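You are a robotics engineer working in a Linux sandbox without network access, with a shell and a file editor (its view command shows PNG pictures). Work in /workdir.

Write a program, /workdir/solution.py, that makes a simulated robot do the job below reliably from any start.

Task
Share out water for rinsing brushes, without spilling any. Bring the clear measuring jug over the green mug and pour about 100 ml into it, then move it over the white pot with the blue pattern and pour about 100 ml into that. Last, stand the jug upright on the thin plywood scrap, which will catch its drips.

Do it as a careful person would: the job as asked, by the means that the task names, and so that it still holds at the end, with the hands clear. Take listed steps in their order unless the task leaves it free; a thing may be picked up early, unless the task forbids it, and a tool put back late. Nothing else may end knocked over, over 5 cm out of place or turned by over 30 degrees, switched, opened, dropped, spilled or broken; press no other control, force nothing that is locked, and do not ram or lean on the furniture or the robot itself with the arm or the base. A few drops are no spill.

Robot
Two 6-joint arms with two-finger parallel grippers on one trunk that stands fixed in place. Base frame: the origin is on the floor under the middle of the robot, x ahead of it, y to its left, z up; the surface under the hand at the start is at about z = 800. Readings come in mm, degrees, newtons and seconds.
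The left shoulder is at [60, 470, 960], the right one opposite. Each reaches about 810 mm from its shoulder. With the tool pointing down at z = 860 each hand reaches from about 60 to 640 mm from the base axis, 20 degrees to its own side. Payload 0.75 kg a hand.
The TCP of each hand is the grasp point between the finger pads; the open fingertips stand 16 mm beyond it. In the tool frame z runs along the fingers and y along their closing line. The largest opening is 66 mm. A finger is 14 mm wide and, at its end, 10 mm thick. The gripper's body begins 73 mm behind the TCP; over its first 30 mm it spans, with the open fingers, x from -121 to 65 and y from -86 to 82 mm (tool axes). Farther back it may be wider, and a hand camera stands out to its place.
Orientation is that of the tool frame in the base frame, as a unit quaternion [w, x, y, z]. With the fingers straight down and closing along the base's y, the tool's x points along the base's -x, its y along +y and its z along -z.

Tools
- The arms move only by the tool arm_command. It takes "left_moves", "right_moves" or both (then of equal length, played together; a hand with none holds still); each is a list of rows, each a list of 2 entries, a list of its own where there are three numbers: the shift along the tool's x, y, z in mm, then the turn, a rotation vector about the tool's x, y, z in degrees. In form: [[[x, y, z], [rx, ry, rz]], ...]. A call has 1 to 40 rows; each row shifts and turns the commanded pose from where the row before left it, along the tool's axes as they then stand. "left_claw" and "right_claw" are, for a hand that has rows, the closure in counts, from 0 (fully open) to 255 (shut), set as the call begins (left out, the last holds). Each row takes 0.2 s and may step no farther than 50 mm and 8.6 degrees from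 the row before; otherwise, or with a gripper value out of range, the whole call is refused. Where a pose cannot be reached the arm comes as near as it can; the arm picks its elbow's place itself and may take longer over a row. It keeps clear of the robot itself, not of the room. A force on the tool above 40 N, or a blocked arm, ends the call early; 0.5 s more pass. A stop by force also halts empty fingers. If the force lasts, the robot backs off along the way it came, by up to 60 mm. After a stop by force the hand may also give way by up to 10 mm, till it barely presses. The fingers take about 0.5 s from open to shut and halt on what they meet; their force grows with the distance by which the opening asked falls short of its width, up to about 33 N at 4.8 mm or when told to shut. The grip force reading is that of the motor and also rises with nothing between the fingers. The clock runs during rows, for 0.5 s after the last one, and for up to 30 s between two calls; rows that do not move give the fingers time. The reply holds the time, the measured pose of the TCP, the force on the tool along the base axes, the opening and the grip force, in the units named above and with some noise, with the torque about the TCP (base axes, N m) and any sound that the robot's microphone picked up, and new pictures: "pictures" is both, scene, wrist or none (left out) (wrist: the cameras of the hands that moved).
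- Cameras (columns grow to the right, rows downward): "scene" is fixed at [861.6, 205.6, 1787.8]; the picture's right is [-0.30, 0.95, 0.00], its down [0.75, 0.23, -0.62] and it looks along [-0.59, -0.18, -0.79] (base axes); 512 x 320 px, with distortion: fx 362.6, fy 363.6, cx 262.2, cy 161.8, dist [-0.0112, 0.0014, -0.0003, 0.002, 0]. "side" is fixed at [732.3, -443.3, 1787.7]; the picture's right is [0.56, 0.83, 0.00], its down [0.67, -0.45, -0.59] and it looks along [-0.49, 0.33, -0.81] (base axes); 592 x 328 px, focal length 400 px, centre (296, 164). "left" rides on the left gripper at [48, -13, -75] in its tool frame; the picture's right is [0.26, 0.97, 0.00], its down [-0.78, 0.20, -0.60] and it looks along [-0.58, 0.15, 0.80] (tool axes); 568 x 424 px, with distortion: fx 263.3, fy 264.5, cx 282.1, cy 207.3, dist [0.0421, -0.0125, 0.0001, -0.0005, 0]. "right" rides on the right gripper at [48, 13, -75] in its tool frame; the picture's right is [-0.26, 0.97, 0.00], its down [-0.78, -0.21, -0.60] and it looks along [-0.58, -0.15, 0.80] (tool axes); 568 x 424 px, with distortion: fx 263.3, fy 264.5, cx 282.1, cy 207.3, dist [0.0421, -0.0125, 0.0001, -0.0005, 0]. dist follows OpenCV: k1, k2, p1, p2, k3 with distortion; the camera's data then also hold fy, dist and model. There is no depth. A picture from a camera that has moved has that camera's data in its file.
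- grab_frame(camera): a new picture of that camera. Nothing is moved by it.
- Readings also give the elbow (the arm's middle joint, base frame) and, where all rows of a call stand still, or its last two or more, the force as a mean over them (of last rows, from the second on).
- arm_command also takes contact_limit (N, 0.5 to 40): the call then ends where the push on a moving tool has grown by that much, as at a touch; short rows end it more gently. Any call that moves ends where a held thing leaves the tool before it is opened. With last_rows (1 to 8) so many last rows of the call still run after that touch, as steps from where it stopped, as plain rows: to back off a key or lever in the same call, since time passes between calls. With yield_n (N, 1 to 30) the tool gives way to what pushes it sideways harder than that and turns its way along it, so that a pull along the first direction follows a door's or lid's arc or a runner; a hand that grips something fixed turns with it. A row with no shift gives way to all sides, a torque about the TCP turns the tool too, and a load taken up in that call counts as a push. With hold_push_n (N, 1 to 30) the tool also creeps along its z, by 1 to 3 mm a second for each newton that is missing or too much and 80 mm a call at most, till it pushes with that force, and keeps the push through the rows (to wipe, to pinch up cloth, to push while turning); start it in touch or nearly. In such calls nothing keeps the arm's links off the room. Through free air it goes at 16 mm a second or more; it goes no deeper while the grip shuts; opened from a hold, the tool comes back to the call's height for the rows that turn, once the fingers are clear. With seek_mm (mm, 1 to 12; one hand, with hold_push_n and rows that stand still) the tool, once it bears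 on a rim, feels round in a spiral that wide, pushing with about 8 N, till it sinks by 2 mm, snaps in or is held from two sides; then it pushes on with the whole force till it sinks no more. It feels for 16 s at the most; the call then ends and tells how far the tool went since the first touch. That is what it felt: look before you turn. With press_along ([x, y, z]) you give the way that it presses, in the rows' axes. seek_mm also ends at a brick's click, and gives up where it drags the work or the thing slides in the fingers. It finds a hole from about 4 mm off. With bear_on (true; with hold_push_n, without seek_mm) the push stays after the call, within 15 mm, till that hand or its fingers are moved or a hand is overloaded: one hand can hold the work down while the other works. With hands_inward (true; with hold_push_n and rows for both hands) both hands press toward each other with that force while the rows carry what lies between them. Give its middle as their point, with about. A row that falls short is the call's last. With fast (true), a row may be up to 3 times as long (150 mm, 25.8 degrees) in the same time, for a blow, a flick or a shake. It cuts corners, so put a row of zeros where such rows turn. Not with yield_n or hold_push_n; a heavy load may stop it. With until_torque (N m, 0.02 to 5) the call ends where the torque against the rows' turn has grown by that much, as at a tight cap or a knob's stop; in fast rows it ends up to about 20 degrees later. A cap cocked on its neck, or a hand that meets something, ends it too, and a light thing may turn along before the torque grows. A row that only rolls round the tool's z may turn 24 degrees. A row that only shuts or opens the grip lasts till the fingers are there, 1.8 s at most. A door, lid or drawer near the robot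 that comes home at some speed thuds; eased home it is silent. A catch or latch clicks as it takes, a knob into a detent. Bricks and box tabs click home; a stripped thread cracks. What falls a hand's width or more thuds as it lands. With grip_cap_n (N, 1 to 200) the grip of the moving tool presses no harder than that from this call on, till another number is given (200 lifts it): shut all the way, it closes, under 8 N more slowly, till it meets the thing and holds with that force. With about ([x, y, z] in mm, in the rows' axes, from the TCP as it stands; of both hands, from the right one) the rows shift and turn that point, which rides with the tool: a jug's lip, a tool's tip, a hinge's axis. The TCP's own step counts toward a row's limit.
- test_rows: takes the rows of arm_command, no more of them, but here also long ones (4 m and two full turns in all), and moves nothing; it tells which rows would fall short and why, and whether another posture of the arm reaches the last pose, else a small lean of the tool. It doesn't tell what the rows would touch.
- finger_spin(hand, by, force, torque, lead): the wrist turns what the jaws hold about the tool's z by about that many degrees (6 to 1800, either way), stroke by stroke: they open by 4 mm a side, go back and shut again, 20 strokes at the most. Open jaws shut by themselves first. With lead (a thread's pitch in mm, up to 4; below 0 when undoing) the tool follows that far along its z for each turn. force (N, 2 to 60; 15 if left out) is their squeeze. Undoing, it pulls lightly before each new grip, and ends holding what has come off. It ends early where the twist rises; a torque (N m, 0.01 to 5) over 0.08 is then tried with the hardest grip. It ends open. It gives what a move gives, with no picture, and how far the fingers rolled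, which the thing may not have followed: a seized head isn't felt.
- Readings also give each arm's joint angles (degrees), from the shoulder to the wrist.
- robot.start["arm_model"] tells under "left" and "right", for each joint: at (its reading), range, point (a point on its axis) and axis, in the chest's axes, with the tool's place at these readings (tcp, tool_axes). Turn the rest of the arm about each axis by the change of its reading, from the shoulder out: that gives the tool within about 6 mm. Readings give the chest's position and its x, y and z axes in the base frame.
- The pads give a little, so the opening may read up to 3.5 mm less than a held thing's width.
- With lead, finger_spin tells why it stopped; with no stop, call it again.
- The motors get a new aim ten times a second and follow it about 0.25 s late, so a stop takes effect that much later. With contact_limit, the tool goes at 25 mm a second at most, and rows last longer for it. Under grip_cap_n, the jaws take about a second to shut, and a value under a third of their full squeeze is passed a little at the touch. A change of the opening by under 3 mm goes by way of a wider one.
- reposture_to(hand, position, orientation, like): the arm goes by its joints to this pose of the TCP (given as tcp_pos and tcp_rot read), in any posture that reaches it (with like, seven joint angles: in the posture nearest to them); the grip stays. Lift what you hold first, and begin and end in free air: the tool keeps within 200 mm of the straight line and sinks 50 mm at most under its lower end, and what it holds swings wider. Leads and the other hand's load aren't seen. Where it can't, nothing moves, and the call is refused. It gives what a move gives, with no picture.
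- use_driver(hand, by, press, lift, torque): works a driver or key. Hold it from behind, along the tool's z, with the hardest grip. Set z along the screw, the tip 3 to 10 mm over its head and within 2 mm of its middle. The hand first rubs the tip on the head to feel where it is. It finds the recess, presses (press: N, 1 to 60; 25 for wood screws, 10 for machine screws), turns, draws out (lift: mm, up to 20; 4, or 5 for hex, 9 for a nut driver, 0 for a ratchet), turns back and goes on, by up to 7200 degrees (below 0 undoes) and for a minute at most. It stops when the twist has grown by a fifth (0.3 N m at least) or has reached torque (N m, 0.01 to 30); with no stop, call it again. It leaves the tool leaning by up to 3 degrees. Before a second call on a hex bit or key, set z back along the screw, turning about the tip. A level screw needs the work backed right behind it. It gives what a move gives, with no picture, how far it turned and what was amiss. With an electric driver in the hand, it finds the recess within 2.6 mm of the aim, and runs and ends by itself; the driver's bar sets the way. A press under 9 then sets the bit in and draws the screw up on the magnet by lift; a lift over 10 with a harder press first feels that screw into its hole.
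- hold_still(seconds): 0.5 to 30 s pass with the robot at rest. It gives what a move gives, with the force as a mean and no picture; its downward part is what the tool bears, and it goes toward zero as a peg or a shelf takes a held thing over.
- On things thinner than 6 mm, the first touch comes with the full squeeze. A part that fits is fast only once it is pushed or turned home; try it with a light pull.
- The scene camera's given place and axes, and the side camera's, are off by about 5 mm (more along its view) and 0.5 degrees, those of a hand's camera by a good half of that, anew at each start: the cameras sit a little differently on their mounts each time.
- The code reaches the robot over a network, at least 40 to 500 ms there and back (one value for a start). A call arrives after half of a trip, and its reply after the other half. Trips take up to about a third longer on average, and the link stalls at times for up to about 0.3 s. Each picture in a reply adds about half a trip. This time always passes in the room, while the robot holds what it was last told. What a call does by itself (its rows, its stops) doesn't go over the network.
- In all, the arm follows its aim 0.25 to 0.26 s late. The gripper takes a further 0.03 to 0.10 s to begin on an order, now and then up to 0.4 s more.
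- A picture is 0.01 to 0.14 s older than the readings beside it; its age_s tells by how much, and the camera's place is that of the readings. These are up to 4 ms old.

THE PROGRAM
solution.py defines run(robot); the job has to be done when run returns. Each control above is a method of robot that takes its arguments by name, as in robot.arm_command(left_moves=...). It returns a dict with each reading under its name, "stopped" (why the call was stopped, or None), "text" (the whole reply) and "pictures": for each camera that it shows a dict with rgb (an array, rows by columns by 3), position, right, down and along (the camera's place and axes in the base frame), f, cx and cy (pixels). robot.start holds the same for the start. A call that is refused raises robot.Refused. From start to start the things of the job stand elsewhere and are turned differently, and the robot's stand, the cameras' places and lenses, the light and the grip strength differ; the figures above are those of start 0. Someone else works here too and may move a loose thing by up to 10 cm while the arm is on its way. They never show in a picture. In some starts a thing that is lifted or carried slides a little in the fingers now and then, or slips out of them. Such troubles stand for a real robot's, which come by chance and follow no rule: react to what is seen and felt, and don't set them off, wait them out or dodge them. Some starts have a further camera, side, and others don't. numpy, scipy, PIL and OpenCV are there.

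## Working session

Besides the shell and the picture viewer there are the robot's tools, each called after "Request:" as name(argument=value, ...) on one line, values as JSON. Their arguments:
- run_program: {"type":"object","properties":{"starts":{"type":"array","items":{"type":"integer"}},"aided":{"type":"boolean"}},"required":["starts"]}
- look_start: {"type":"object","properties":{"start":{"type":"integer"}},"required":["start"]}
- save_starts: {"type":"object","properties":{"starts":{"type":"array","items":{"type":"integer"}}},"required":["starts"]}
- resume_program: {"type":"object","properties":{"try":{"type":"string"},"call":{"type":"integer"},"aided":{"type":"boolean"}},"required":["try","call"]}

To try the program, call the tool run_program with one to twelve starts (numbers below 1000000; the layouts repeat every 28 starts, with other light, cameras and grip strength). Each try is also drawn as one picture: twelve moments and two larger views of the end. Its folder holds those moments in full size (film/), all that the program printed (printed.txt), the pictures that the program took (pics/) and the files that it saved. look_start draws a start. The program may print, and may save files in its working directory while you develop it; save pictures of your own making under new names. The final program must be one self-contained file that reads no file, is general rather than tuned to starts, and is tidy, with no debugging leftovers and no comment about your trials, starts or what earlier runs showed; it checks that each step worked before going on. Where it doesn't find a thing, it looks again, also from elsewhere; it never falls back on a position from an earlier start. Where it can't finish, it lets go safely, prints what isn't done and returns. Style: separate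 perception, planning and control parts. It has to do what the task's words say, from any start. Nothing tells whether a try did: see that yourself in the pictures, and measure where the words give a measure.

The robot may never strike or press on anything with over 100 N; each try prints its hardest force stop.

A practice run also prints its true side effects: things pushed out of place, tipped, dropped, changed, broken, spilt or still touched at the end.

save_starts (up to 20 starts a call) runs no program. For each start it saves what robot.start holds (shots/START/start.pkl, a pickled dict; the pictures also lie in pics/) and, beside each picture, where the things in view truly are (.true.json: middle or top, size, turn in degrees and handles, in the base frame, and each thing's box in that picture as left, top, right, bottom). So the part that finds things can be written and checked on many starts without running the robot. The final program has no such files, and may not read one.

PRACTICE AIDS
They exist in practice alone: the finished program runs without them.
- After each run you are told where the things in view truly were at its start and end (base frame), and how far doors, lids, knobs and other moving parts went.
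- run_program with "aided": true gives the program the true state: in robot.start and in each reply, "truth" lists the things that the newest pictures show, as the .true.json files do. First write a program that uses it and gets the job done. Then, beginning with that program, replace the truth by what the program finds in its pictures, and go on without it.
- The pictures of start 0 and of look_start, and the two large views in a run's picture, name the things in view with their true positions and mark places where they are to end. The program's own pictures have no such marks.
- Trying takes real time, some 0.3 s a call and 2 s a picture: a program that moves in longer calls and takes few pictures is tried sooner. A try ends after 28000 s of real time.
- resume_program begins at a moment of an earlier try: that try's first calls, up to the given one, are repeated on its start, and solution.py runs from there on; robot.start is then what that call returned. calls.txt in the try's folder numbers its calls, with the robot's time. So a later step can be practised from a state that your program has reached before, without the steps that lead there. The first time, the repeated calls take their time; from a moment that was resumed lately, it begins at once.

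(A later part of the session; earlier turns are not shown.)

```bash
cd /workdir; cat src/a_geometry.py src/b_robot.py src/c_things.py
```

```text
"""Share out water from the measuring jug, then stand the jug on the plywood.

Parts: geometry, robot model, models of the things, perception, planning,
control, and the job that ties them together. Units: mm, degrees, ml, seconds.
"""
import itertools
import math
from collections import Counter
from dataclasses import dataclass, replace

import cv2
import numpy as np
from scipy.spatial.transform import Rotation


# =============================================================================
# Geometry
# =============================================================================

def turn(axis, degrees):
    """4x4 turn(s) about axis 0, 1 or 2; `degrees` may be an array."""
    a = np.radians(np.asarray(degrees, float))
    i, j = (axis + 1) % 3, (axis + 2) % 3
    m = np.zeros(a.shape + (4, 4))
    m[..., axis, axis] = m[..., 3, 3] = 1
    m[..., i, i] = m[..., j, j] = np.cos(a)
    m[..., j, i] = np.sin(a)
    m[..., i, j] = -m[..., j, i]
    return m


def shift(x, y, z):
    """4x4 shift(s); the arguments may be arrays."""
    p = np.stack(np.broadcast_arrays(x, y, z), -1).astype(float)
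    m = np.zeros(p.shape[:-1] + (4, 4)) + np.eye(4)
    m[..., :3, 3] = p
    return m


def inverse(m):
    out = np.zeros(m.shape)
    out[..., :3, :3] = np.swapaxes(m[..., :3, :3], -1, -2)
    out[..., :3, 3] = -(out[..., :3, :3] @ m[..., :3, 3:])[..., 0]
    out[..., 3, 3] = 1
    return out


def apply(m, points):
    """Carry points (n x 3) by the pose(s) m."""
    return points @ np.swapaxes(m[..., :3, :3], -1, -2) + m[..., None, :3, 3]


def from_twist(twist):
    """Pose(s) from rotation vector (degrees) and shift."""
    twist = np.asarray(twist, float)
    m = shift(twist[..., 3], twist[..., 4], twist[..., 5])
    m[..., :3, :3] = Rotation.from_rotvec(np.radians(twist[..., :3])).as_matrix()
    return m


def to_twist(m):
    flat = m.reshape(-1, 4, 4)
    spin = np.degrees(Rotation.from_matrix(flat[:, :3, :3]).as_rotvec())
    return np.hstack([spin, flat[:, :3, 3]]).reshape(m.shape[:-2] + (6,))


def wrap(degrees):
    return (degrees + 180) % 360 - 180


def unit(v):
    return v / (np.linalg.norm(v, axis=-1, keepdims=True) + 1e-12)


def heading(m):
    """Compass direction of a pose's x axis."""
    return np.degrees(np.arctan2(m[..., 1, 0], m[..., 0, 0]))


def lean(m):
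    """Angle between a pose's z axis and the vertical."""
    return np.degrees(np.arccos(np.clip(m[..., 2, 2], -1, 1)))


# =============================================================================
# Robot model
# =============================================================================

HANDS = ("left", "right")
OTHER = {"left": "right", "right": "left"}
MIRROR = {"left": -1, "right": 1}
SHOULDER = {"left": np.array([60.0, 470, 960]), "right": np.array([60.0, -470, 960])}
UPPER_ARM, UPPER_ARM_BEND = math.hypot(300, 60), math.degrees(math.atan2(60, 300))
FOREARM, HAND_LENGTH = 300.0, 199.8
JOINT_RANGE = np.array([[-175, 175], [-104, 70], [2, 178], [-175, 175], [-105, 126], [-175, 175]])
FULL_OPENING = 66.2


def arm_frames(hand, q):
    """Frames of the six links for joint angles q (... x 6); the last is the tool."""
    q, s = np.asarray(q, float), MIRROR[hand]
    steps = (shift(*SHOULDER[hand]) @ turn(2, s * q[..., 0]),
             turn(1, q[..., 1]),
             shift(60, 0, 300) @ turn(1, q[..., 2] - 90),
             shift(200, 0, 0) @ turn(0, s * q[..., 3]),
             shift(FOREARM - 200, 0, 0) @ turn(1, q[..., 4]),
             shift(HAND_LENGTH, 0, 0) @ turn(0, s * q[..., 5]) @ turn(1, 90))
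    return list(itertools.accumulate(steps, np.matmul))


def tool_pose(hand, q):
    return arm_frames(hand, q)[-1]


def joints_for(hand, pose, wrist):
    """Joint angles for tool pose(s), the wrist bent down (+1) or up (-1); NaN if too far."""
    s = MIRROR[hand]
    w = pose[..., :3, 3] - HAND_LENGTH * pose[..., :3, 2] - SHOULDER[hand]
    swing = np.degrees(np.arctan2(w[..., 1], w[..., 0]))
    d = np.linalg.norm(w, axis=-1)
    with np.errstate(invalid="ignore"):
        bend = np.arccos((d * d - UPPER_ARM ** 2 - FOREARM ** 2) / (2 * UPPER_ARM * FOREARM))
        rise = np.arcsin(w[..., 2] / d) + np.arccos(
            (d * d + UPPER_ARM ** 2 - FOREARM ** 2) / (2 * UPPER_ARM * d))
    shoulder = 90 - np.degrees(rise) - UPPER_ARM_BEND
    elbow = np.degrees(bend) + UPPER_ARM_BEND
    m = turn(1, 90 - shoulder - elbow) @ turn(2, -swing) @ pose @ turn(1, -90)
    pitch = wrist * np.degrees(np.arccos(np.clip(m[..., 0, 0], -1, 1)))
    twist = np.degrees(np.arctan2(wrist * m[..., 1, 0], -wrist * m[..., 2, 0]))
    roll = np.degrees(np.arctan2(wrist * m[..., 0, 1], wrist * m[..., 0, 2]))
    return np.stack([s * swing, shoulder, elbow, s * twist, pitch, s * roll], -1)


def joint_torques(hand, frames, point):
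    """Torque on each joint (N m) from a weight of 1 N at a point."""
    axes = np.array([frame[:3, axis] for frame, axis in zip(frames, (2, 1, 1, 0, 1, 2))])
    levers = point - np.array([frame[:3, 3] for frame in frames])
    s = MIRROR[hand]
    return (np.cross(levers, [0, 0, -0.001]) * axes).sum(1) * [s, 1, 1, s, 1, s]


def joint_margin(q):
    """Degrees left to the nearest joint limit; very low where there is no posture."""
    room = np.minimum(q - JOINT_RANGE[:, 0], JOINT_RANGE[:, 1] - q).min(-1)
    return np.nan_to_num(room, nan=-999.0)


def hand_balls(opening):
    """Balls (x, y, z, radius) that fill the hand, in the tool frame; the first eight are fingers."""
    half = opening / 2
    fingers = [(0, side * (half + out), z, r) for side in (-1, 1)
               for out, z, r in ((3, 10, 6), (5, -6, 11), (9, -28, 19), (13, -54, 26))]
    rail = [(x, y, -88, 16) for x in (-9, 9) for y in (-68, -45, -15, 15, 45, 68)]
    fittings = [(54, -10, -82, 15), (54, 10, -82, 15), (-50, 0, -130, 22),
                (-92, -10, -118, 31), (-92, 10, -118, 31), (0, 0, -125, 40), (0, 0, -165, 40)]
    return np.array(fingers + rail + fittings, float)


FOREARM_BALLS = np.array([(x, 0, 0, 42) for x in range(0, 301, 50)], float)
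UPPER_ARM_BALLS = np.array([(0, 0, z, 48) for z in range(0, 301, 60)], float)


def arm_balls(frames, opening):
    """Balls (... x n x 4) that fill the hand, the forearm and the upper arm, in that order."""
    parts = []
    for link, balls in ((5, hand_balls(opening)), (2, FOREARM_BALLS), (1, UPPER_ARM_BALLS)):
        centres = apply(frames[link], balls[:, :3])
        parts.append(np.concatenate([centres, 0 * centres[..., :1] + balls[:, 3:]], -1))
    return np.concatenate(parts, -2)


# =============================================================================
# Models of the things (origin: middle of the foot; jug spout and mug handle on +x)
# =============================================================================

TABLE_Z = 800.0
UP = np.array([0.0, 0, 1])
CLEAR, GREEN, PALE, TAN = range(4)      # colour features in which an edge may show

JUG_HEIGHT, JUG_FOOT, JUG_TOP, JUG_SPOUT = 145.0, 49.8, 59.7, 11.6
JUG_FLOOR, JUG_WALL = 3.0, 1.8
HANDLE_X, HANDLE_TOP, HANDLE_END, HANDLE_BEND = -94.6, 132.5, 42.0, 16.6
HANDLE_WIDTH, HANDLE_THICKNESS = 22.0, 12.0
LIP = np.array([JUG_TOP + JUG_SPOUT, 0, JUG_HEIGHT])
MUG_RADIUS, MUG_HEIGHT = 39.0, 95.0
POT_RADIUS, POT_HEIGHT = 82.3, 125.0
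PLYWOOD_SIZE = (171.2, 114.8, 6.0)

# Upright cylinders (x, radius, height) that contain each thing.
SOLIDS = {"jug": [(0, 61, 146), (58, 14, 146), (-72, 13, 139), (-90, 13, 139)],
          "mug": [(0, 40, 95), (50, 12, 91), (66, 12, 82)],
          "pot": [(0, 84, 125)],
          "plywood": []}
MIDDLES = {"jug": np.array([-15.0, 0, 80]), "mug": np.array([0.0, 0, 70]),
           "pot": np.array([0.0, 0, 90]), "plywood": np.zeros(3)}


def circle(radius, z, angles):
    c, s = np.cos(angles), np.sin(angles)
    return np.stack([radius * c, radius * s, z + 0 * c], -1)


def around(n):
    return (np.arange(n) + 0.5) * 2 * np.pi / n - np.pi


def jug_radius(z):
    return JUG_FOOT + (JUG_TOP - JUG_FOOT) * z / JUG_HEIGHT


def jug_rim(angles, spout=JUG_SPOUT):
    return circle(JUG_TOP + spout * np.exp(-(angles / 0.31) ** 2), JUG_HEIGHT, angles)


def edge(points, along, inward, feature):
    """Rows of: point, direction of the edge, direction to its bright side, feature."""
    return np.column_stack([points, along, inward, np.full(len(points), feature)])


def ring_edge(points, feature):
    along = unit(np.roll(points, -1, 0) - np.roll(points, 1, 0))
    return edge(points, along, along[:, [1, 0, 2]] * [-1, 1, 0], feature)


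def body_edge(eye, foot_radius, top_radius, height, corner, feature, n):
    """Silhouette of a tapered, round body with a rounded foot, seen from `eye`."""
    taper = (top_radius - foot_radius) / height
    rows = []
    reach = (foot_radius + taper * eye[2]) / (math.hypot(eye[0], eye[1]) + 1e-9)
    z = np.linspace(corner, height, n + 2)[1:-1]
    for side in (-1, 1) if abs(reach) < 0.97 else ():
        a = np.full(n, math.atan2(eye[1], eye[0]) + side * math.acos(reach))
        out = circle(1, 0, a)
        rows.append(edge(circle(foot_radius + taper * z, z, a), out * taper + [0, 0, 1], -out, feature))
    a = around(4 * n)
    out = circle(1, 0, a)
    core = circle(foot_radius + taper * corner - corner, corner, a)
    across, up = ((eye - core) * out).sum(1), eye[2] - corner
    slope = np.arctan2(up, across) - np.arccos(np.minimum(corner / np.hypot(across, up), 1))
    normal = out * np.cos(slope)[:, None] + np.sin(slope)[:, None] * [0, 0, 1]
    foot = edge(core + corner * normal, circle(1, 0, a + np.pi / 2), -normal, feature)
    return np.vstack(rows + [foot[(slope < -taper) & (slope > -np.pi / 2)]])


def handle_edge(eye, x, z, half_width, half_thickness, feature):
    """Silhouette of an oval bar that runs through the points (x, 0, z)."""
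    spine = np.stack([x, 0 * x, z], -1)
    along = unit(np.gradient(spine, axis=0))
    flat = along[:, ::-1] * [-1, 0, 1]
    normal = unit(np.cross(along, eye - spine))
    a, b = half_width * normal[:, 1:2], half_thickness * (normal * flat).sum(1, keepdims=True)
    offset = (half_width * a * [0, 1, 0] + half_thickness * b * flat) / (np.hypot(a, b) + 1e-9)
    side_on = np.abs((along * unit(eye - spine)).sum(1)) < 0.97
    return np.vstack([edge(spine + s * offset, along, -s * normal, feature)[side_on] for s in (-1, 1)])


def clear_of_body(eye, edges, radius, height):
    """The edges whose line of sight misses an upright cylinder on the origin."""
    points = edges[:, :3]
    ray = points[:, None] + np.linspace(-160, 160, 41)[:, None] * unit(eye - points)[:, None]
    inside = (np.hypot(ray[..., 0], ray[..., 1]) < radius) & (np.abs(ray[..., 2] - height / 2) < height / 2)
    return edges[~inside.any(1)]


def jug_edges(eye, plain):
    """Edges to be seen from `eye`; `plain` leaves out what depends on the thing's turn."""
    a = around(60)
    rim = ring_edge(jug_rim(a, 0 if plain else JUG_SPOUT), CLEAR)
    far = (circle(1, (JUG_FOOT - JUG_TOP) / JUG_HEIGHT, a) * (eye - rim[:, :3])).sum(1) < 0
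    body = body_edge(eye, JUG_FOOT, JUG_TOP, JUG_HEIGHT, 3.7, CLEAR, 14)
    if plain:
        return np.vstack([rim[far], body])
    under_spout = (np.abs(body[:, 1]) < 0.75 * body[:, 0]) & (body[:, 2] > 80)
    bend = np.linspace(0, np.pi / 2, 5)[1:-1]
    x0, z0 = HANDLE_X + HANDLE_BEND, HANDLE_TOP - HANDLE_BEND
    x = np.r_[np.linspace(-63, x0, 5), x0 - HANDLE_BEND * np.sin(bend), np.full(11, HANDLE_X)]
    z = np.r_[np.full(5, HANDLE_TOP), z0 + HANDLE_BEND * np.cos(bend), np.linspace(z0, HANDLE_END + 6, 11)]
    handle = handle_edge(eye, x, z, HANDLE_WIDTH / 2, HANDLE_THICKNESS / 2, CLEAR)
    return np.vstack([rim[far], body[~under_spout], handle])


def mug_edges(eye, plain):
    rows = [ring_edge(circle(MUG_RADIUS, MUG_HEIGHT - 0.4, around(40)), PALE),
            body_edge(eye, MUG_RADIUS, MUG_RADIUS, MUG_HEIGHT, 7.7, GREEN, 9)]
    if not plain:
        a = np.linspace(-1.25, 1.25, 11)
        handle = handle_edge(eye, 40.1 + 31 * np.cos(a), 55 + 31 * np.sin(a), 7.2, 4.6, GREEN)
        rows.append(clear_of_body(eye, handle, MUG_RADIUS + 2, MUG_HEIGHT))
    return np.vstack(rows)


def pot_edges(eye, plain):
    return np.vstack([ring_edge(circle(POT_RADIUS, POT_HEIGHT - 2, around(60)), CLEAR),
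                      body_edge(eye, 73.6, POT_RADIUS, POT_HEIGHT - 5, 27, CLEAR, 9)])


def plywood_edges(eye, plain):
    length, width, thickness = PLYWOOD_SIZE
    rows = []
    for quarter, (reach, half) in enumerate([(length / 2, width / 2), (width / 2, length / 2)] * 2):
        frame = turn(2, 90 * quarter)
        y = np.linspace(6 - half, half - 6, round(half / 4))
        z = thickness if eye @ frame[:3, 0] < reach else 0.7 * thickness
        points = apply(frame, np.stack([reach + 0 * y, y, z + 0 * y], -1))
        rows.append(edge(points, 0 * points + frame[:3, 1], 0 * points - frame[:3, 0], TAN))
    return np.vstack(rows)


EDGES = {"mug": mug_edges, "plywood": plywood_edges, "pot": pot_edges, "jug": jug_edges}


# --- the water in the jug ----------------------------------------------------------

def water_edges(level, up):
    """Where the surface meets the wall; `level` is its height on the jug's axis."""
    a = around(72)
    slant = np.cos(a) * up[0] / up[2] + np.sin(a) * up[1] / up[2]
    z = level - (jug_radius(level) - JUG_WALL) * slant
    return ring_edge(circle(jug_radius(z) - JUG_WALL, z, a), CLEAR)


LEVELS = np.arange(JUG_FLOOR, JUG_HEIGHT, 1.0)
LEVEL_VOLUMES = np.r_[0, np.cumsum(np.pi * (jug_radius(LEVELS[1:] - 0.5) - JUG_WALL) ** 2)] / 1000


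def volume_at_level(level):
    return float(np.interp(level, LEVELS, LEVEL_VOLUMES))


def level_of_volume(volume):
    return float(np.interp(volume, LEVEL_VOLUMES, LEVELS))


def capacity(tilt):
    """Water that lies below the lip when the jug is tipped toward its spout."""
    z = LEVELS + 0.5
    radius = jug_radius(z) - JUG_WALL
    shore = np.clip((LIP[0] - JUG_WALL - (LIP[2] - z) / math.tan(math.radians(tilt))) / radius, -1, 1)
    return float((radius ** 2 * (np.arccos(shore) - shore * np.sqrt(1 - shore ** 2))).sum() / 1000)


def tilt_for_volume(volume):
    """Tilt at which just this much water lies below the lip."""
    tilts = np.arange(85.0, 20, -1)
    return float(np.interp(volume, [capacity(tilt) for tilt in tilts], tilts))
```

```bash
cd /workdir; cat src/d_picture.py src/e_belief.py
```

```text
# =============================================================================
# Perception
# =============================================================================

FEATURE_MIX = np.array([[-0.55, 0, 1], [-0.5, 1, -0.5], [0, 0, 1], [1, 0, 0]], np.float32)
FEATURE_STEP = np.array([4.0, 6.0, 16.0, 24.0])      # a plain edge in each feature
FINGER_OUTLINE = np.array([[x, y, z] for z, half, inner, outer in ((18, 8, -1, 5), (-55, 33, 4, 40))
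                           for x in (-half, half) for y in (inner, outer)], float)


class Picture:
    """One camera picture with its lens model and colour features."""

    def __init__(self, name, data):
        self.name = name
        self.rgb = data["rgb"]
        u, _, v = np.linalg.svd(np.array([data["right"], data["down"], data["along"]]).T)
        self.stated_pose = shift(*data["position"])
        self.stated_pose[:3, :3] = u @ v
        self.focal = np.array([data["f"], data.get("fy", data["f"])], float)
        self.centre = np.array([data["cx"], data["cy"]], float)
        self.distortion = np.array(data.get("dist", np.zeros(5)), float)
        mixed = cv2.GaussianBlur(self.rgb.astype(np.float32), (0, 0), 0.7) @ FEATURE_MIX.T
        self.features = np.ascontiguousarray(mixed / FEATURE_STEP, np.float32)
        self.open = np.zeros(self.rgb.shape[:2], np.uint8)
        self.open[3:-3, 3:-3] = 1
        soft = cv2.GaussianBlur(self.features, (0, 0), 1.0)
        slope = np.stack([cv2.Sobel(soft, cv2.CV_32F, *d) / 3 for d in ((1, 0), (0, 1))], -1)
        self.slope = slope / (np.linalg.norm(slope, axis=-1, keepdims=True) + 0.5)

    def project(self, points):
        """Pixels of points given in the camera's frame; NaN behind or far beside it."""
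        depth = np.where(points[..., 2] > 5, points[..., 2], np.nan)
        x, y = points[..., 0] / depth, points[..., 1] / depth
        r = np.minimum(x * x + y * y, 2.5)
        k1, k2, p1, p2, k3 = self.distortion
        bent = np.stack([x * k + 2 * p1 * x * y + p2 * (r + 2 * x * x),
                         y * k + p1 * (r + 2 * y * y) + 2 * p2 * x * y], -1)
        return bent * self.focal + self.centre

    def hide(self, points):
        """Mask out the convex body with these corners (camera frame)."""
        pixels = self.project(points)
        pixels = np.clip(pixels[np.isfinite(pixels).all(1)], -4000, 4000)
        if len(pixels) > 2:
            cv2.fillConvexPoly(self.open, cv2.convexHull(pixels.astype(np.int32)), 0)

    def shows(self, pixels):
        height, width = self.open.shape
        p = np.nan_to_num(pixels, nan=-1.0)
        return self.open[np.clip(p[..., 1], 0, height - 1).astype(int),
                         np.clip(p[..., 0], 0, width - 1).astype(int)] > 0

    def sample(self, image, pixels):
        p = np.nan_to_num(pixels, nan=-9.0).astype(np.float32)
        return cv2.remap(image, p[..., 0], p[..., 1], cv2.INTER_LINEAR, borderMode=cv2.BORDER_REPLICATE)

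    def trace(self, edges, pose):
        """Pixels and inward normals of model edges whose owner has `pose` in the camera's frame."""
        points = edges[:, :3]
        pixels = self.project(apply(pose, points))
        along = unit(self.project(apply(pose, points + 0.2 * edges[:, 3:6])) - pixels)
        inward = self.project(apply(pose, points + 0.2 * edges[:, 6:9])) - pixels
        normal = np.stack([-along[:, 1], along[:, 0]], -1)
        return pixels, normal * np.sign((normal * inward).sum(1, keepdims=True))

    def agreement(self, pixels, normal, feature, moves):
        """How well the edges match the picture, summed, after each move (n x 2, pixels)."""
        height, width = self.open.shape
        x, y = (np.rint(pixels[:, k:k + 1] + moves[:, k]).astype(np.int32) for k in (0, 1))
        index = np.clip(y, 0, height - 1) * width + np.clip(x, 0, width - 1)
        slope = self.slope.reshape(-1, 2)[index * len(FEATURE_MIX) + feature.astype(np.int32)[:, None]]
        match = slope[..., 0] * normal[:, :1] + slope[..., 1] * normal[:, 1:]
        return (np.maximum(match, 0) ** 3 * self.open.ravel()[index]).sum(0)

    def steps(self, pixels, normal, feature, reach):
        """Offsets along each normal, and how much the feature rises there."""
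        offsets = np.arange(-reach - 1, reach + 1.01, 0.5)
        line = pixels[:, None] + offsets[:, None] * normal[:, None]
        beside = 1.5 * normal[:, None, ::-1] * [1, -1]
        level = sum(self.sample(self.features, line + k * beside) for k in (-1, 0, 1)) / 3
        level = level[np.arange(len(pixels)), :, feature.astype(int)]
        return offsets[2:-2], level[:, 4:] - level[:, :-4]

    def nearest_edges(self, pixels, normal, feature, spread):
        """For each model point the offset to the likeliest edge, and that edge's weight."""
        offsets, rise = self.steps(pixels, normal, feature, max(3, round(3 * spread)))
        peak = np.zeros(rise.shape, bool)
        peak[:, 1:-1] = (rise[:, 1:-1] > rise[:, :-2]) & (rise[:, 1:-1] >= rise[:, 2:])
        score = peak * np.tanh(np.maximum(rise - 0.25, 0)) * np.exp(-0.5 * (offsets / spread / 1.5) ** 2)
        rows, best = np.arange(len(pixels)), np.clip(score.argmax(1), 1, len(offsets) - 2)
        a, b, c = (rise[rows, best + k] for k in (-1, 0, 1))
        fine = np.clip(0.5 * (a - c) / (a - 2 * b + c - 1e-9), -1, 1)
        return offsets[best] + 0.5 * fine, score[rows, best]

    def edge_motion(self, edges, pose, normal):
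        """How far each edge point moves along its normal per unit twist of its owner."""
        points = edges[:, :3]
        seen = apply(pose, points)
        pull = normal * self.focal / seen[:, 2:]
        pull = np.column_stack([pull, -(pull * seen[:, :2]).sum(1) / seen[:, 2]]) @ pose[:3, :3]
        return np.hstack([np.radians(np.cross(points, pull)), pull])


@dataclass
class View:
    """The edges of one thing as a camera should see them."""
    pose: np.ndarray        # of the thing in the camera's frame
    edges: np.ndarray
    pixels: np.ndarray
    normal: np.ndarray
    contrast: np.ndarray    # 0..1, how plainly each edge should show


@dataclass
class Fit:
    """A thing's pose in one picture."""
    twist: np.ndarray       # from the expected pose
    information: np.ndarray
    matched: float          # edge points that lie on an edge of the picture
    expected: float         # edge points that should

    @property
    def share(self):
        return self.matched / max(self.expected, 1.0)


def spread_of(degrees, millimetres):
    return np.array([degrees] * 3 + [millimetres] * 3, float)


class Belief:
    """Kalman estimate of the things' poses and of the errors of arms and cameras."""

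    PRIORS = {**{hand + " joints": np.array([1.0, 0.4, 0.4, 3.5, 1.8, 2.4]) for hand in HANDS},
              **{hand + " base": spread_of(0.3, 5) for hand in HANDS},
              **{hand: spread_of(0.25, 2.7) for hand in HANDS},
              "scene": spread_of(0.4, 6), "side": spread_of(0.4, 6), "shake": spread_of(0.1, 0.7),
              **{name: np.ones(6) for name in EDGES}}
    MODEL_NOISE = np.diag(spread_of(0.25, 0.5) ** 2)
    SCATTER = np.random.default_rng(0).normal(size=(30, 6)) * (np.arange(30) > 0)[:, None]

    def __init__(self):
        self.slot = {name: slice(6 * i, 6 * i + 6) for i, name in enumerate(self.PRIORS)}
        self.x = np.zeros(6 * len(self.slot))
        self.cov = np.diag(np.concatenate(list(self.PRIORS.values())) ** 2)
        self.anchor = {}        # pose of each known thing; of the held jug, in the tool frame
        self.unturned = set()   # round things whose turn is not known yet
        self.holder = None
        self.joints, self.opening = {}, {}
        self.overview = None    # a fixed camera's picture, for the table's brightness

    # --- poses ---------------------------------------------------------------

    def mounting(self, hand, x=None):
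        x = self.x if x is None else x
        return shift(*SHOULDER[hand]) @ from_twist(x[..., self.slot[hand + " base"]]) @ shift(*-SHOULDER[hand])

    def frames(self, hand, q, x=None):
        """True link frames of an arm whose joints read q."""
        x = self.x if x is None else x
        base = self.mounting(hand, x)
        return [base @ f for f in arm_frames(hand, q + x[..., self.slot[hand + " joints"]])]

    def tool(self, hand, q=None, x=None):
        return self.frames(hand, self.joints[hand] if q is None else q, x)[-1]

    def solve(self, hand, pose, wrist):
        """Joint readings at which the tool truly has `pose`."""
        return joints_for(hand, inverse(self.mounting(hand)) @ pose, wrist) - self.x[self.slot[hand + " joints"]]

    def balls(self, hand, q=None, opening=None):
        return arm_balls(self.frames(hand, self.joints[hand] if q is None else q),
                         self.opening[hand] if opening is None else opening)

    def camera(self, picture, x=None, q=None):
        x = self.x if x is None else x
        pose = picture.stated_pose
        if picture.name in HANDS:
            pose = self.tool(picture.name, picture.joints if q is None else q, x) @ picture.mount
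        return pose @ from_twist(x[..., self.slot[picture.name]] + x[..., self.slot["shake"]])

    def pose(self, name, x=None):
        x = self.x if x is None else x
        pose = self.anchor[name] @ from_twist(x[..., self.slot[name]])
        return self.tool(self.holder, None, x) @ pose if name == "jug" and self.holder else pose

    def grip(self):
        """Pose of the held jug in the tool frame."""
        return self.anchor["jug"] @ from_twist(self.x[self.slot["jug"]])

    def slope(self, function):
        """A pose-valued function of the state, and its twist per unit of each state."""
        poses = function(self.x + np.vstack([0 * self.x, 0.01 * np.eye(len(self.x))]))
        return poses[0], to_twist(inverse(poses[0]) @ poses[1:]).T / 0.01

    def doubt(self, function):
        """Standard deviation (mm) of the position that a pose-valued function of the state gives."""
        slope = self.slope(function)[1][3:]
        return math.sqrt(np.trace(slope @ self.cov @ slope.T))

    def relation(self, picture, name, q=None):
        return self.slope(lambda x: inverse(self.camera(picture, x, q)) @ self.pose(name, x))

    # --- changes -------------------------------------------------------------

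    def forget(self, name, cov):
        s = self.slot[name]
        self.x[s] = self.cov[s] = self.cov[:, s] = 0
        self.cov[s, s] = cov

    def stand(self, name, x, y, yaw, place_sd, yaw_sd, z=TABLE_Z):
        """Believe that a thing stands upright at about this place."""
        self.anchor[name] = shift(x, y, z) @ turn(2, yaw)
        self.forget(name, np.diag(np.square([0.1, 0.1, yaw_sd, place_sd, place_sd, 0.3])))

    def spin(self, name, degrees, yaw_sd):
        """Believe that a thing is turned about its axis by that much more."""
        s = self.slot[name]
        change = np.eye(len(self.x))
        change[s, s] = np.kron(np.eye(2), turn(2, -degrees)[:3, :3])
        self.anchor[name] = self.anchor[name] @ turn(2, degrees)
        self.x, self.cov = change @ self.x, change @ self.cov @ change.T
        self.cov[s.start + 2, s.start + 2] += yaw_sd ** 2

    def take(self, hand, grip):
        """Believe that a hand carries the jug, at about this pose in its tool frame."""
        self.holder, self.anchor["jug"] = hand, grip
        self.forget("jug", np.zeros((6, 6)))
        self.loosen(2)

    def loosen(self, amount):
        """Allow for the held jug having slid and turned in the fingers."""
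        grip, s = self.grip(), self.slot["jug"]
        slides = from_twist(np.diag(spread_of(0.01 * amount, 0.016 * amount)))
        twists = 100 * to_twist(inverse(grip) @ slides @ grip)
        self.cov[s, s] += twists.T @ twists

    def release(self, z, place_sd):
        """Believe that the jug stands at height z below where it was held."""
        pose = self.pose("jug")
        self.holder = None
        self.stand("jug", *pose[:2, 3], heading(pose), place_sd, place_sd, z)

    def snapshot(self):
        return self.x.copy(), self.cov.copy(), dict(self.anchor), set(self.unturned)

    def restore(self, saved):
        self.x, self.cov, self.anchor, self.unturned = (part.copy() for part in saved)

    def correct(self, slope, twist, information):
        """Take in a measured twist, given with its (possibly singular) information."""
        pull = self.cov @ slope.T
        prior = slope @ pull + self.MODEL_NOISE
        self.x += pull @ np.linalg.solve(prior, twist)
        self.cov -= pull @ np.linalg.solve(information @ prior + np.eye(6), information) @ pull.T
        self.cov = (self.cov + self.cov.T) / 2

    # --- what a camera should see ----------------------------------------------

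    def blockers(self, picture, name):
        """Balls that may hide the named thing from this camera."""
        balls = [self.balls(hand) for hand in HANDS if hand != picture.name]
        for other, radius, z in (("mug", 45, 50), ("pot", 82, 68)):
            if other != name and other in self.anchor:
                balls.append([[*(self.pose(other)[:3, 3] + [0, 0, z]), radius]])
        return np.vstack(balls)

    def darkness(self, eye, points):
        """0..1: how dark the table is behind each point."""
        if self.overview is None:
            return np.ones(len(points))
        picture, camera, bright = self.overview
        ray = points - eye
        spots = points + ray * ((TABLE_Z - points[:, 2:]) / np.minimum(ray[:, 2:], -1))
        pixels = picture.project(apply(inverse(camera), spots))
        dark = 1 - 0.8 * picture.sample(bright, pixels[:, None])[:, 0]
        return np.where(picture.shows(pixels) & (spots[:, 0] < 700), dark, 0.4)

    def view(self, picture, name, pose, world, blockers, edges=None):
        """The visible edges of a thing at `pose` in the camera's frame and `world` in the room."""
        eye = inverse(pose)[:3, 3]
        if edges is None:
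            edges = EDGES[name](eye, name in self.unturned)
        pixels, normal = picture.trace(edges, pose)
        eye, points = apply(world, eye[None]), apply(world, edges[:, :3])
        ray, to_ball = unit(points - eye), blockers[:, :3] - eye
        along = ray @ to_ball.T
        in_line = ((to_ball ** 2).sum(1) - along ** 2 < blockers[:, 3] ** 2) & (along > 0)
        hidden = (in_line & (along < np.linalg.norm(points - eye, axis=1)[:, None] + 8)).any(1)
        keep = picture.shows(pixels) & np.isfinite(normal).all(1) & ~hidden
        contrast = np.ones(len(edges))
        if name in ("jug", "pot") and keep.any():
            contrast = np.minimum(self.darkness(eye, points), np.where(in_line.any(1), 0.4, 1))
        return View(pose, edges[keep], pixels[keep], normal[keep], contrast[keep])

    # --- measuring ---------------------------------------------------------------

    def fit(self, picture, name):
        """Find a thing near where it is believed to be. Returns the Fit and its slope."""
        pose, slope = self.relation(picture, name)
        prior = slope @ self.cov @ slope.T + self.MODEL_NOISE
        world, blockers = self.pose(name), self.blockers(picture, name)

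        def view_at(twist):
            move = from_twist(twist)
            return self.view(picture, name, pose @ move, world @ move, blockers)

        fits = [self._refine(picture, view_at, twist, prior)
                for twist in self._guesses(picture, view_at, prior)]
        stiffness = np.linalg.inv(prior)
        return max(fits, key=lambda f: f.matched - 0.5 * f.twist @ stiffness @ f.twist), slope

    def _guesses(self, picture, view_at, prior):
        """The best few twists from scattering the pose and sliding it over the picture."""
        view = view_at(np.zeros(6))
        if len(view.edges) < 12:
            return [np.zeros(6)]
        motion = picture.edge_motion(view.edges, view.pose, view.normal)
        if np.einsum("ij,jk,ik->i", motion, prior, motion).max() < 1.5 ** 2:
            return [np.zeros(6)]
        middle = np.tile(view.edges[:, :3].mean(0), (2, 1))
        slide = picture.edge_motion(middle, view.pose, np.eye(2))
        slide_cov = slide @ prior @ slide.T
        gain = prior @ slide.T @ np.linalg.inv(slide_cov)
        reach = min(60, math.ceil(3.5 * math.sqrt(slide_cov.diagonal().max())))
        steps = np.arange(-reach, reach + 1, 1 + reach // 12)
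        moves = np.stack(np.meshgrid(steps, steps), -1).reshape(-1, 2)
        unlikely = 0.25 * np.einsum("ij,jk,ik->i", moves, np.linalg.inv(slide_cov), moves)
        found = []
        for twist in self.SCATTER @ np.linalg.cholesky(prior).T:
            twist = twist - gain @ slide @ twist
            view = view_at(twist)
            score = picture.agreement(view.pixels, view.normal, view.edges[:, 9], moves) - unlikely
            found.append((score.max(), twist + gain @ moves[score.argmax()]))
        return [twist for _, twist in sorted(found, key=lambda f: -f[0])[:4]]

    @staticmethod
    def _refine(picture, view_at, twist, prior):
        stiffness = np.linalg.inv(prior)
        for spread in (2.5, 2.5, 2, 1.5, 1.5, 1, 1, 1):
            view = view_at(twist)
            if len(view.edges) < 12:
                return Fit(twist, np.zeros((6, 6)), 0, 0)
            offset, found = picture.nearest_edges(view.pixels, view.normal, view.edges[:, 9], spread)
            motion = picture.edge_motion(view.edges, view.pose, view.normal)
            noise = 0.65 * spread
            weight = found * view.contrast / (noise ** 2 + offset ** 2)
            information = motion.T @ (weight[:, None] * motion)
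            twist = twist + np.linalg.solve(information + stiffness,
                                            motion.T @ (weight * offset) - stiffness @ twist)
        on_edge = (np.abs(offset) < 0.9) & (found > 0.3)
        return Fit(twist, information, float(on_edge @ view.contrast), float(view.contrast.sum()))

    def search(self, picture, name, tiles, yaws, half=30, step=4):
        """Scores, places and yaws of the best stand in each square tile of the table."""
        camera, blockers = inverse(self.camera(picture)), self.blockers(picture, name)
        steps = np.arange(-half, half + 1, step)
        cells = np.stack([*np.meshgrid(steps, steps), np.full((len(steps),) * 2, 40)], -1).reshape(-1, 3)
        found = []
        for (x, y), yaw in itertools.product(tiles, yaws):
            world = shift(x, y, TABLE_Z) @ turn(2, yaw)
            edges = EDGES[name](inverse(camera @ world)[:3, 3], True)
            view = self.view(picture, name, camera @ world, world, blockers, edges)
            if len(view.edges) < 20:
                continue
            spots = picture.project(apply(camera, np.vstack([[0, 0, 40], cells]) + world[:3, 3]))
            score = picture.agreement(view.pixels, view.normal, view.edges[:, 9],
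                                      np.nan_to_num(spots[1:] - spots[0], nan=999))
            found.append((score.max(), *(cells[score.argmax(), :2] + [x, y]), yaw))
        return sorted(found, reverse=True)
```

```bash
cd /workdir; cat src/f_eyes.py
```

```text
class Eyes:
    """Turns pictures into updates of the belief."""

    ENOUGH = 18             # edge points that must be in view to judge a thing
    GOOD, FAIR = 0.75, 0.5  # shares of them that match: beyond doubt, and still usable

    def __init__(self, belief):
        self.belief = belief
        self.samples = {}       # the latest picture of each camera

    def picture(self, name, data, tool=None):
        """A Picture; for a hand's camera, `tool` is the read pose of that hand."""
        picture = Picture(name, data)
        if name in HANDS:
            picture.joints = self.belief.joints[name]
            picture.mount = inverse(tool_pose(name, picture.joints)) @ picture.stated_pose
            for side in (-1, 1):
                finger = (FINGER_OUTLINE + [0, self.belief.opening[name] / 2, 0]) * [1, side, 1]
                picture.hide(apply(inverse(picture.stated_pose) @ tool, finger))
        self.samples[name] = picture
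        return picture

    def map_brightness(self, picture):
        """Remember where the table is bright: the clear jug hardly shows there."""
        red = cv2.GaussianBlur(picture.rgb[..., 1].astype(np.float32), (0, 0), 2)
        bright = np.clip((red / np.percentile(red, 97) - 0.35) / 0.3, 0, 1).astype(np.float32)
        self.belief.overview = picture, self.belief.camera(picture), bright

    def candidates(self, name, pictures, tiles):
        """Likely stands (x, y, yaw) of a thing anywhere on these tiles, best first."""
        b = self.belief
        taken = [(b.pose(other)[:2, 3], SOLIDS[other][0][1]) for other in ("mug", "pot")
                 if other != name and other in b.anchor]
        yaws = range(0, 180, 10) if name == "plywood" else [0]
        found = []
        for picture in pictures:
            hits = b.search(picture, name, tiles, yaws)
            hits = [h for h in hits if all(math.dist(h[1:3], xy) > r + 35 for xy, r in taken)]
            found.append(np.array(hits[:150]).reshape(-1, 4))
        stands = []
        for hit in np.vstack(found):
            near = [f[np.linalg.norm(f[:, 1:3] - hit[1:3], axis=1) < 25, 0] for f in found]
            stands.append((sum(n.max(initial=0) for n in near) + 0.01 * hit[0], *hit[1:]))
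        distinct = []
        for stand in sorted(stands, reverse=True):
            if all(math.dist(stand[1:3], other[:2]) > 50 for other in distinct):
                distinct.append(stand[1:])
        return distinct[:4]

    def adopt(self, name, stand, place_sd):
        """Believe in a stand that `candidates` gave."""
        self.belief.stand(name, *stand, place_sd, 5)
        if name in ("jug", "mug"):
            self.belief.unturned.add(name)

    def observe(self, picture, focus=()):
        """Update the belief from a picture. Returns the Fit of each thing that was seen.

        Things in `focus` are also looked for nearby, in case they have been moved.
        """
        b = self.belief
        b.forget("shake", np.diag(b.PRIORS["shake"] ** 2))
        seen = {}
        for name in [n for n in EDGES if n in b.anchor]:
            fit, slope = b.fit(picture, name)
            if fit.expected < self.ENOUGH:
                continue
            if name in focus and fit.share < self.GOOD:
                find = self._find_slid if name == "jug" and b.holder else self._find_moved
                fit, slope = find(picture, name, fit) or (fit, slope)
            if fit.share >= self.FAIR and name in b.unturned:
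                fit, slope = self._find_turn(picture, name, fit) or (fit, slope)
            if fit.share >= (self.FAIR if name in focus else self.GOOD - 0.1):
                b.correct(slope, fit.twist, fit.information)
                seen[name] = fit
        b.x[b.slot["shake"]] = 0
        return seen

    def _find_moved(self, picture, name, old):
        """Adopt a stand nearby if the thing matches it clearly better than the believed one."""
        b = self.belief
        here, saved = b.pose(name)[:2, 3], b.snapshot()
        tiles = [here + d for d in itertools.product(range(-120, 121, 60), repeat=2)]
        for stand in self.candidates(name, [picture], tiles)[:2]:
            self.adopt(name, stand, 10)
            fit, slope = b.fit(picture, name)
            if fit.share > max(0.6, old.share + 0.2) and fit.matched > max(30, 1.25 * old.matched):
                return fit, slope
            b.restore(saved)
        return None

    def _find_slid(self, picture, name, old):
        """Adopt a larger slide in the fingers if the jug matches it clearly better."""
        b = self.belief
        saved = b.snapshot()
        b.loosen(5)
        fit, slope = b.fit(picture, name)
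        if fit.share > max(self.FAIR, old.share + 0.1):
            return fit, slope
        b.restore(saved)
        return None

    def _find_turn(self, picture, name, plain):
        """Find which way the handle points, where the picture leaves no doubt."""
        b = self.belief
        pose = b.relation(picture, name)[0] @ from_twist(plain.twist)
        world, blockers = b.pose(name) @ from_twist(plain.twist), b.blockers(picture, name)
        if name == "jug" and np.linalg.norm(pose[:3, 3]) / picture.focal[0] > 1.6:
            return None
        b.unturned.discard(name)
        yaws = np.arange(0, 360, 3)
        moves = np.array([[0, 0], [1, 0], [-1, 0], [0, 1], [0, -1]])
        scores = []
        for yaw in yaws:
            view = b.view(picture, name, pose @ turn(2, yaw), world @ turn(2, yaw), blockers)
            out = np.hypot(*view.edges[:, :2].T) > SOLIDS[name][0][1]
            scores.append(picture.agreement(view.pixels[out], view.normal[out], view.edges[out, 9], moves).max())
        scores = np.array(scores)
        best = yaws[scores.argmax()]
        if scores.max() < 2 + 1.5 * scores[np.abs(wrap(yaws - best)) > 25].max():
            b.unturned.add(name)
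            return None
        b.spin(name, best, 3)
        return b.fit(picture, name)

    def water_level(self, picture, low, high):
        """Height of the water on the jug's axis, between low and high; None if it is unclear."""
        b = self.belief
        fit = b.fit(picture, "jug")[0]
        if fit.share < self.FAIR or fit.expected < self.ENOUGH:
            return None
        move, blockers = from_twist(fit.twist), b.blockers(picture, "jug")
        pose, world = b.relation(picture, "jug")[0] @ move, b.pose("jug") @ move
        levels, scores = np.arange(low - 2, high + 2, 0.25), []
        for level in levels:
            view = b.view(picture, "jug", pose, world, blockers, water_edges(level, world[2, :3]))
            if len(view.edges) < 25:
                return None
            offsets, rise = picture.steps(view.pixels, view.normal, view.edges[:, 9], 0)
            rise = np.convolve(np.tanh(rise[:, 0]), np.ones(5) / 5, "same")
            weight = view.contrast * np.abs(picture.edge_motion(view.edges, pose, view.normal)[:, 5])
            scores.append(np.abs(rise) @ weight / weight.sum())
        scores = np.array(scores)
        best = levels[scores.argmax()]
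        self.debug = levels, scores
        if scores.max() < 1.2 * scores[np.abs(levels - best) > 4].max(initial=0.15):
            return None
        return best
```

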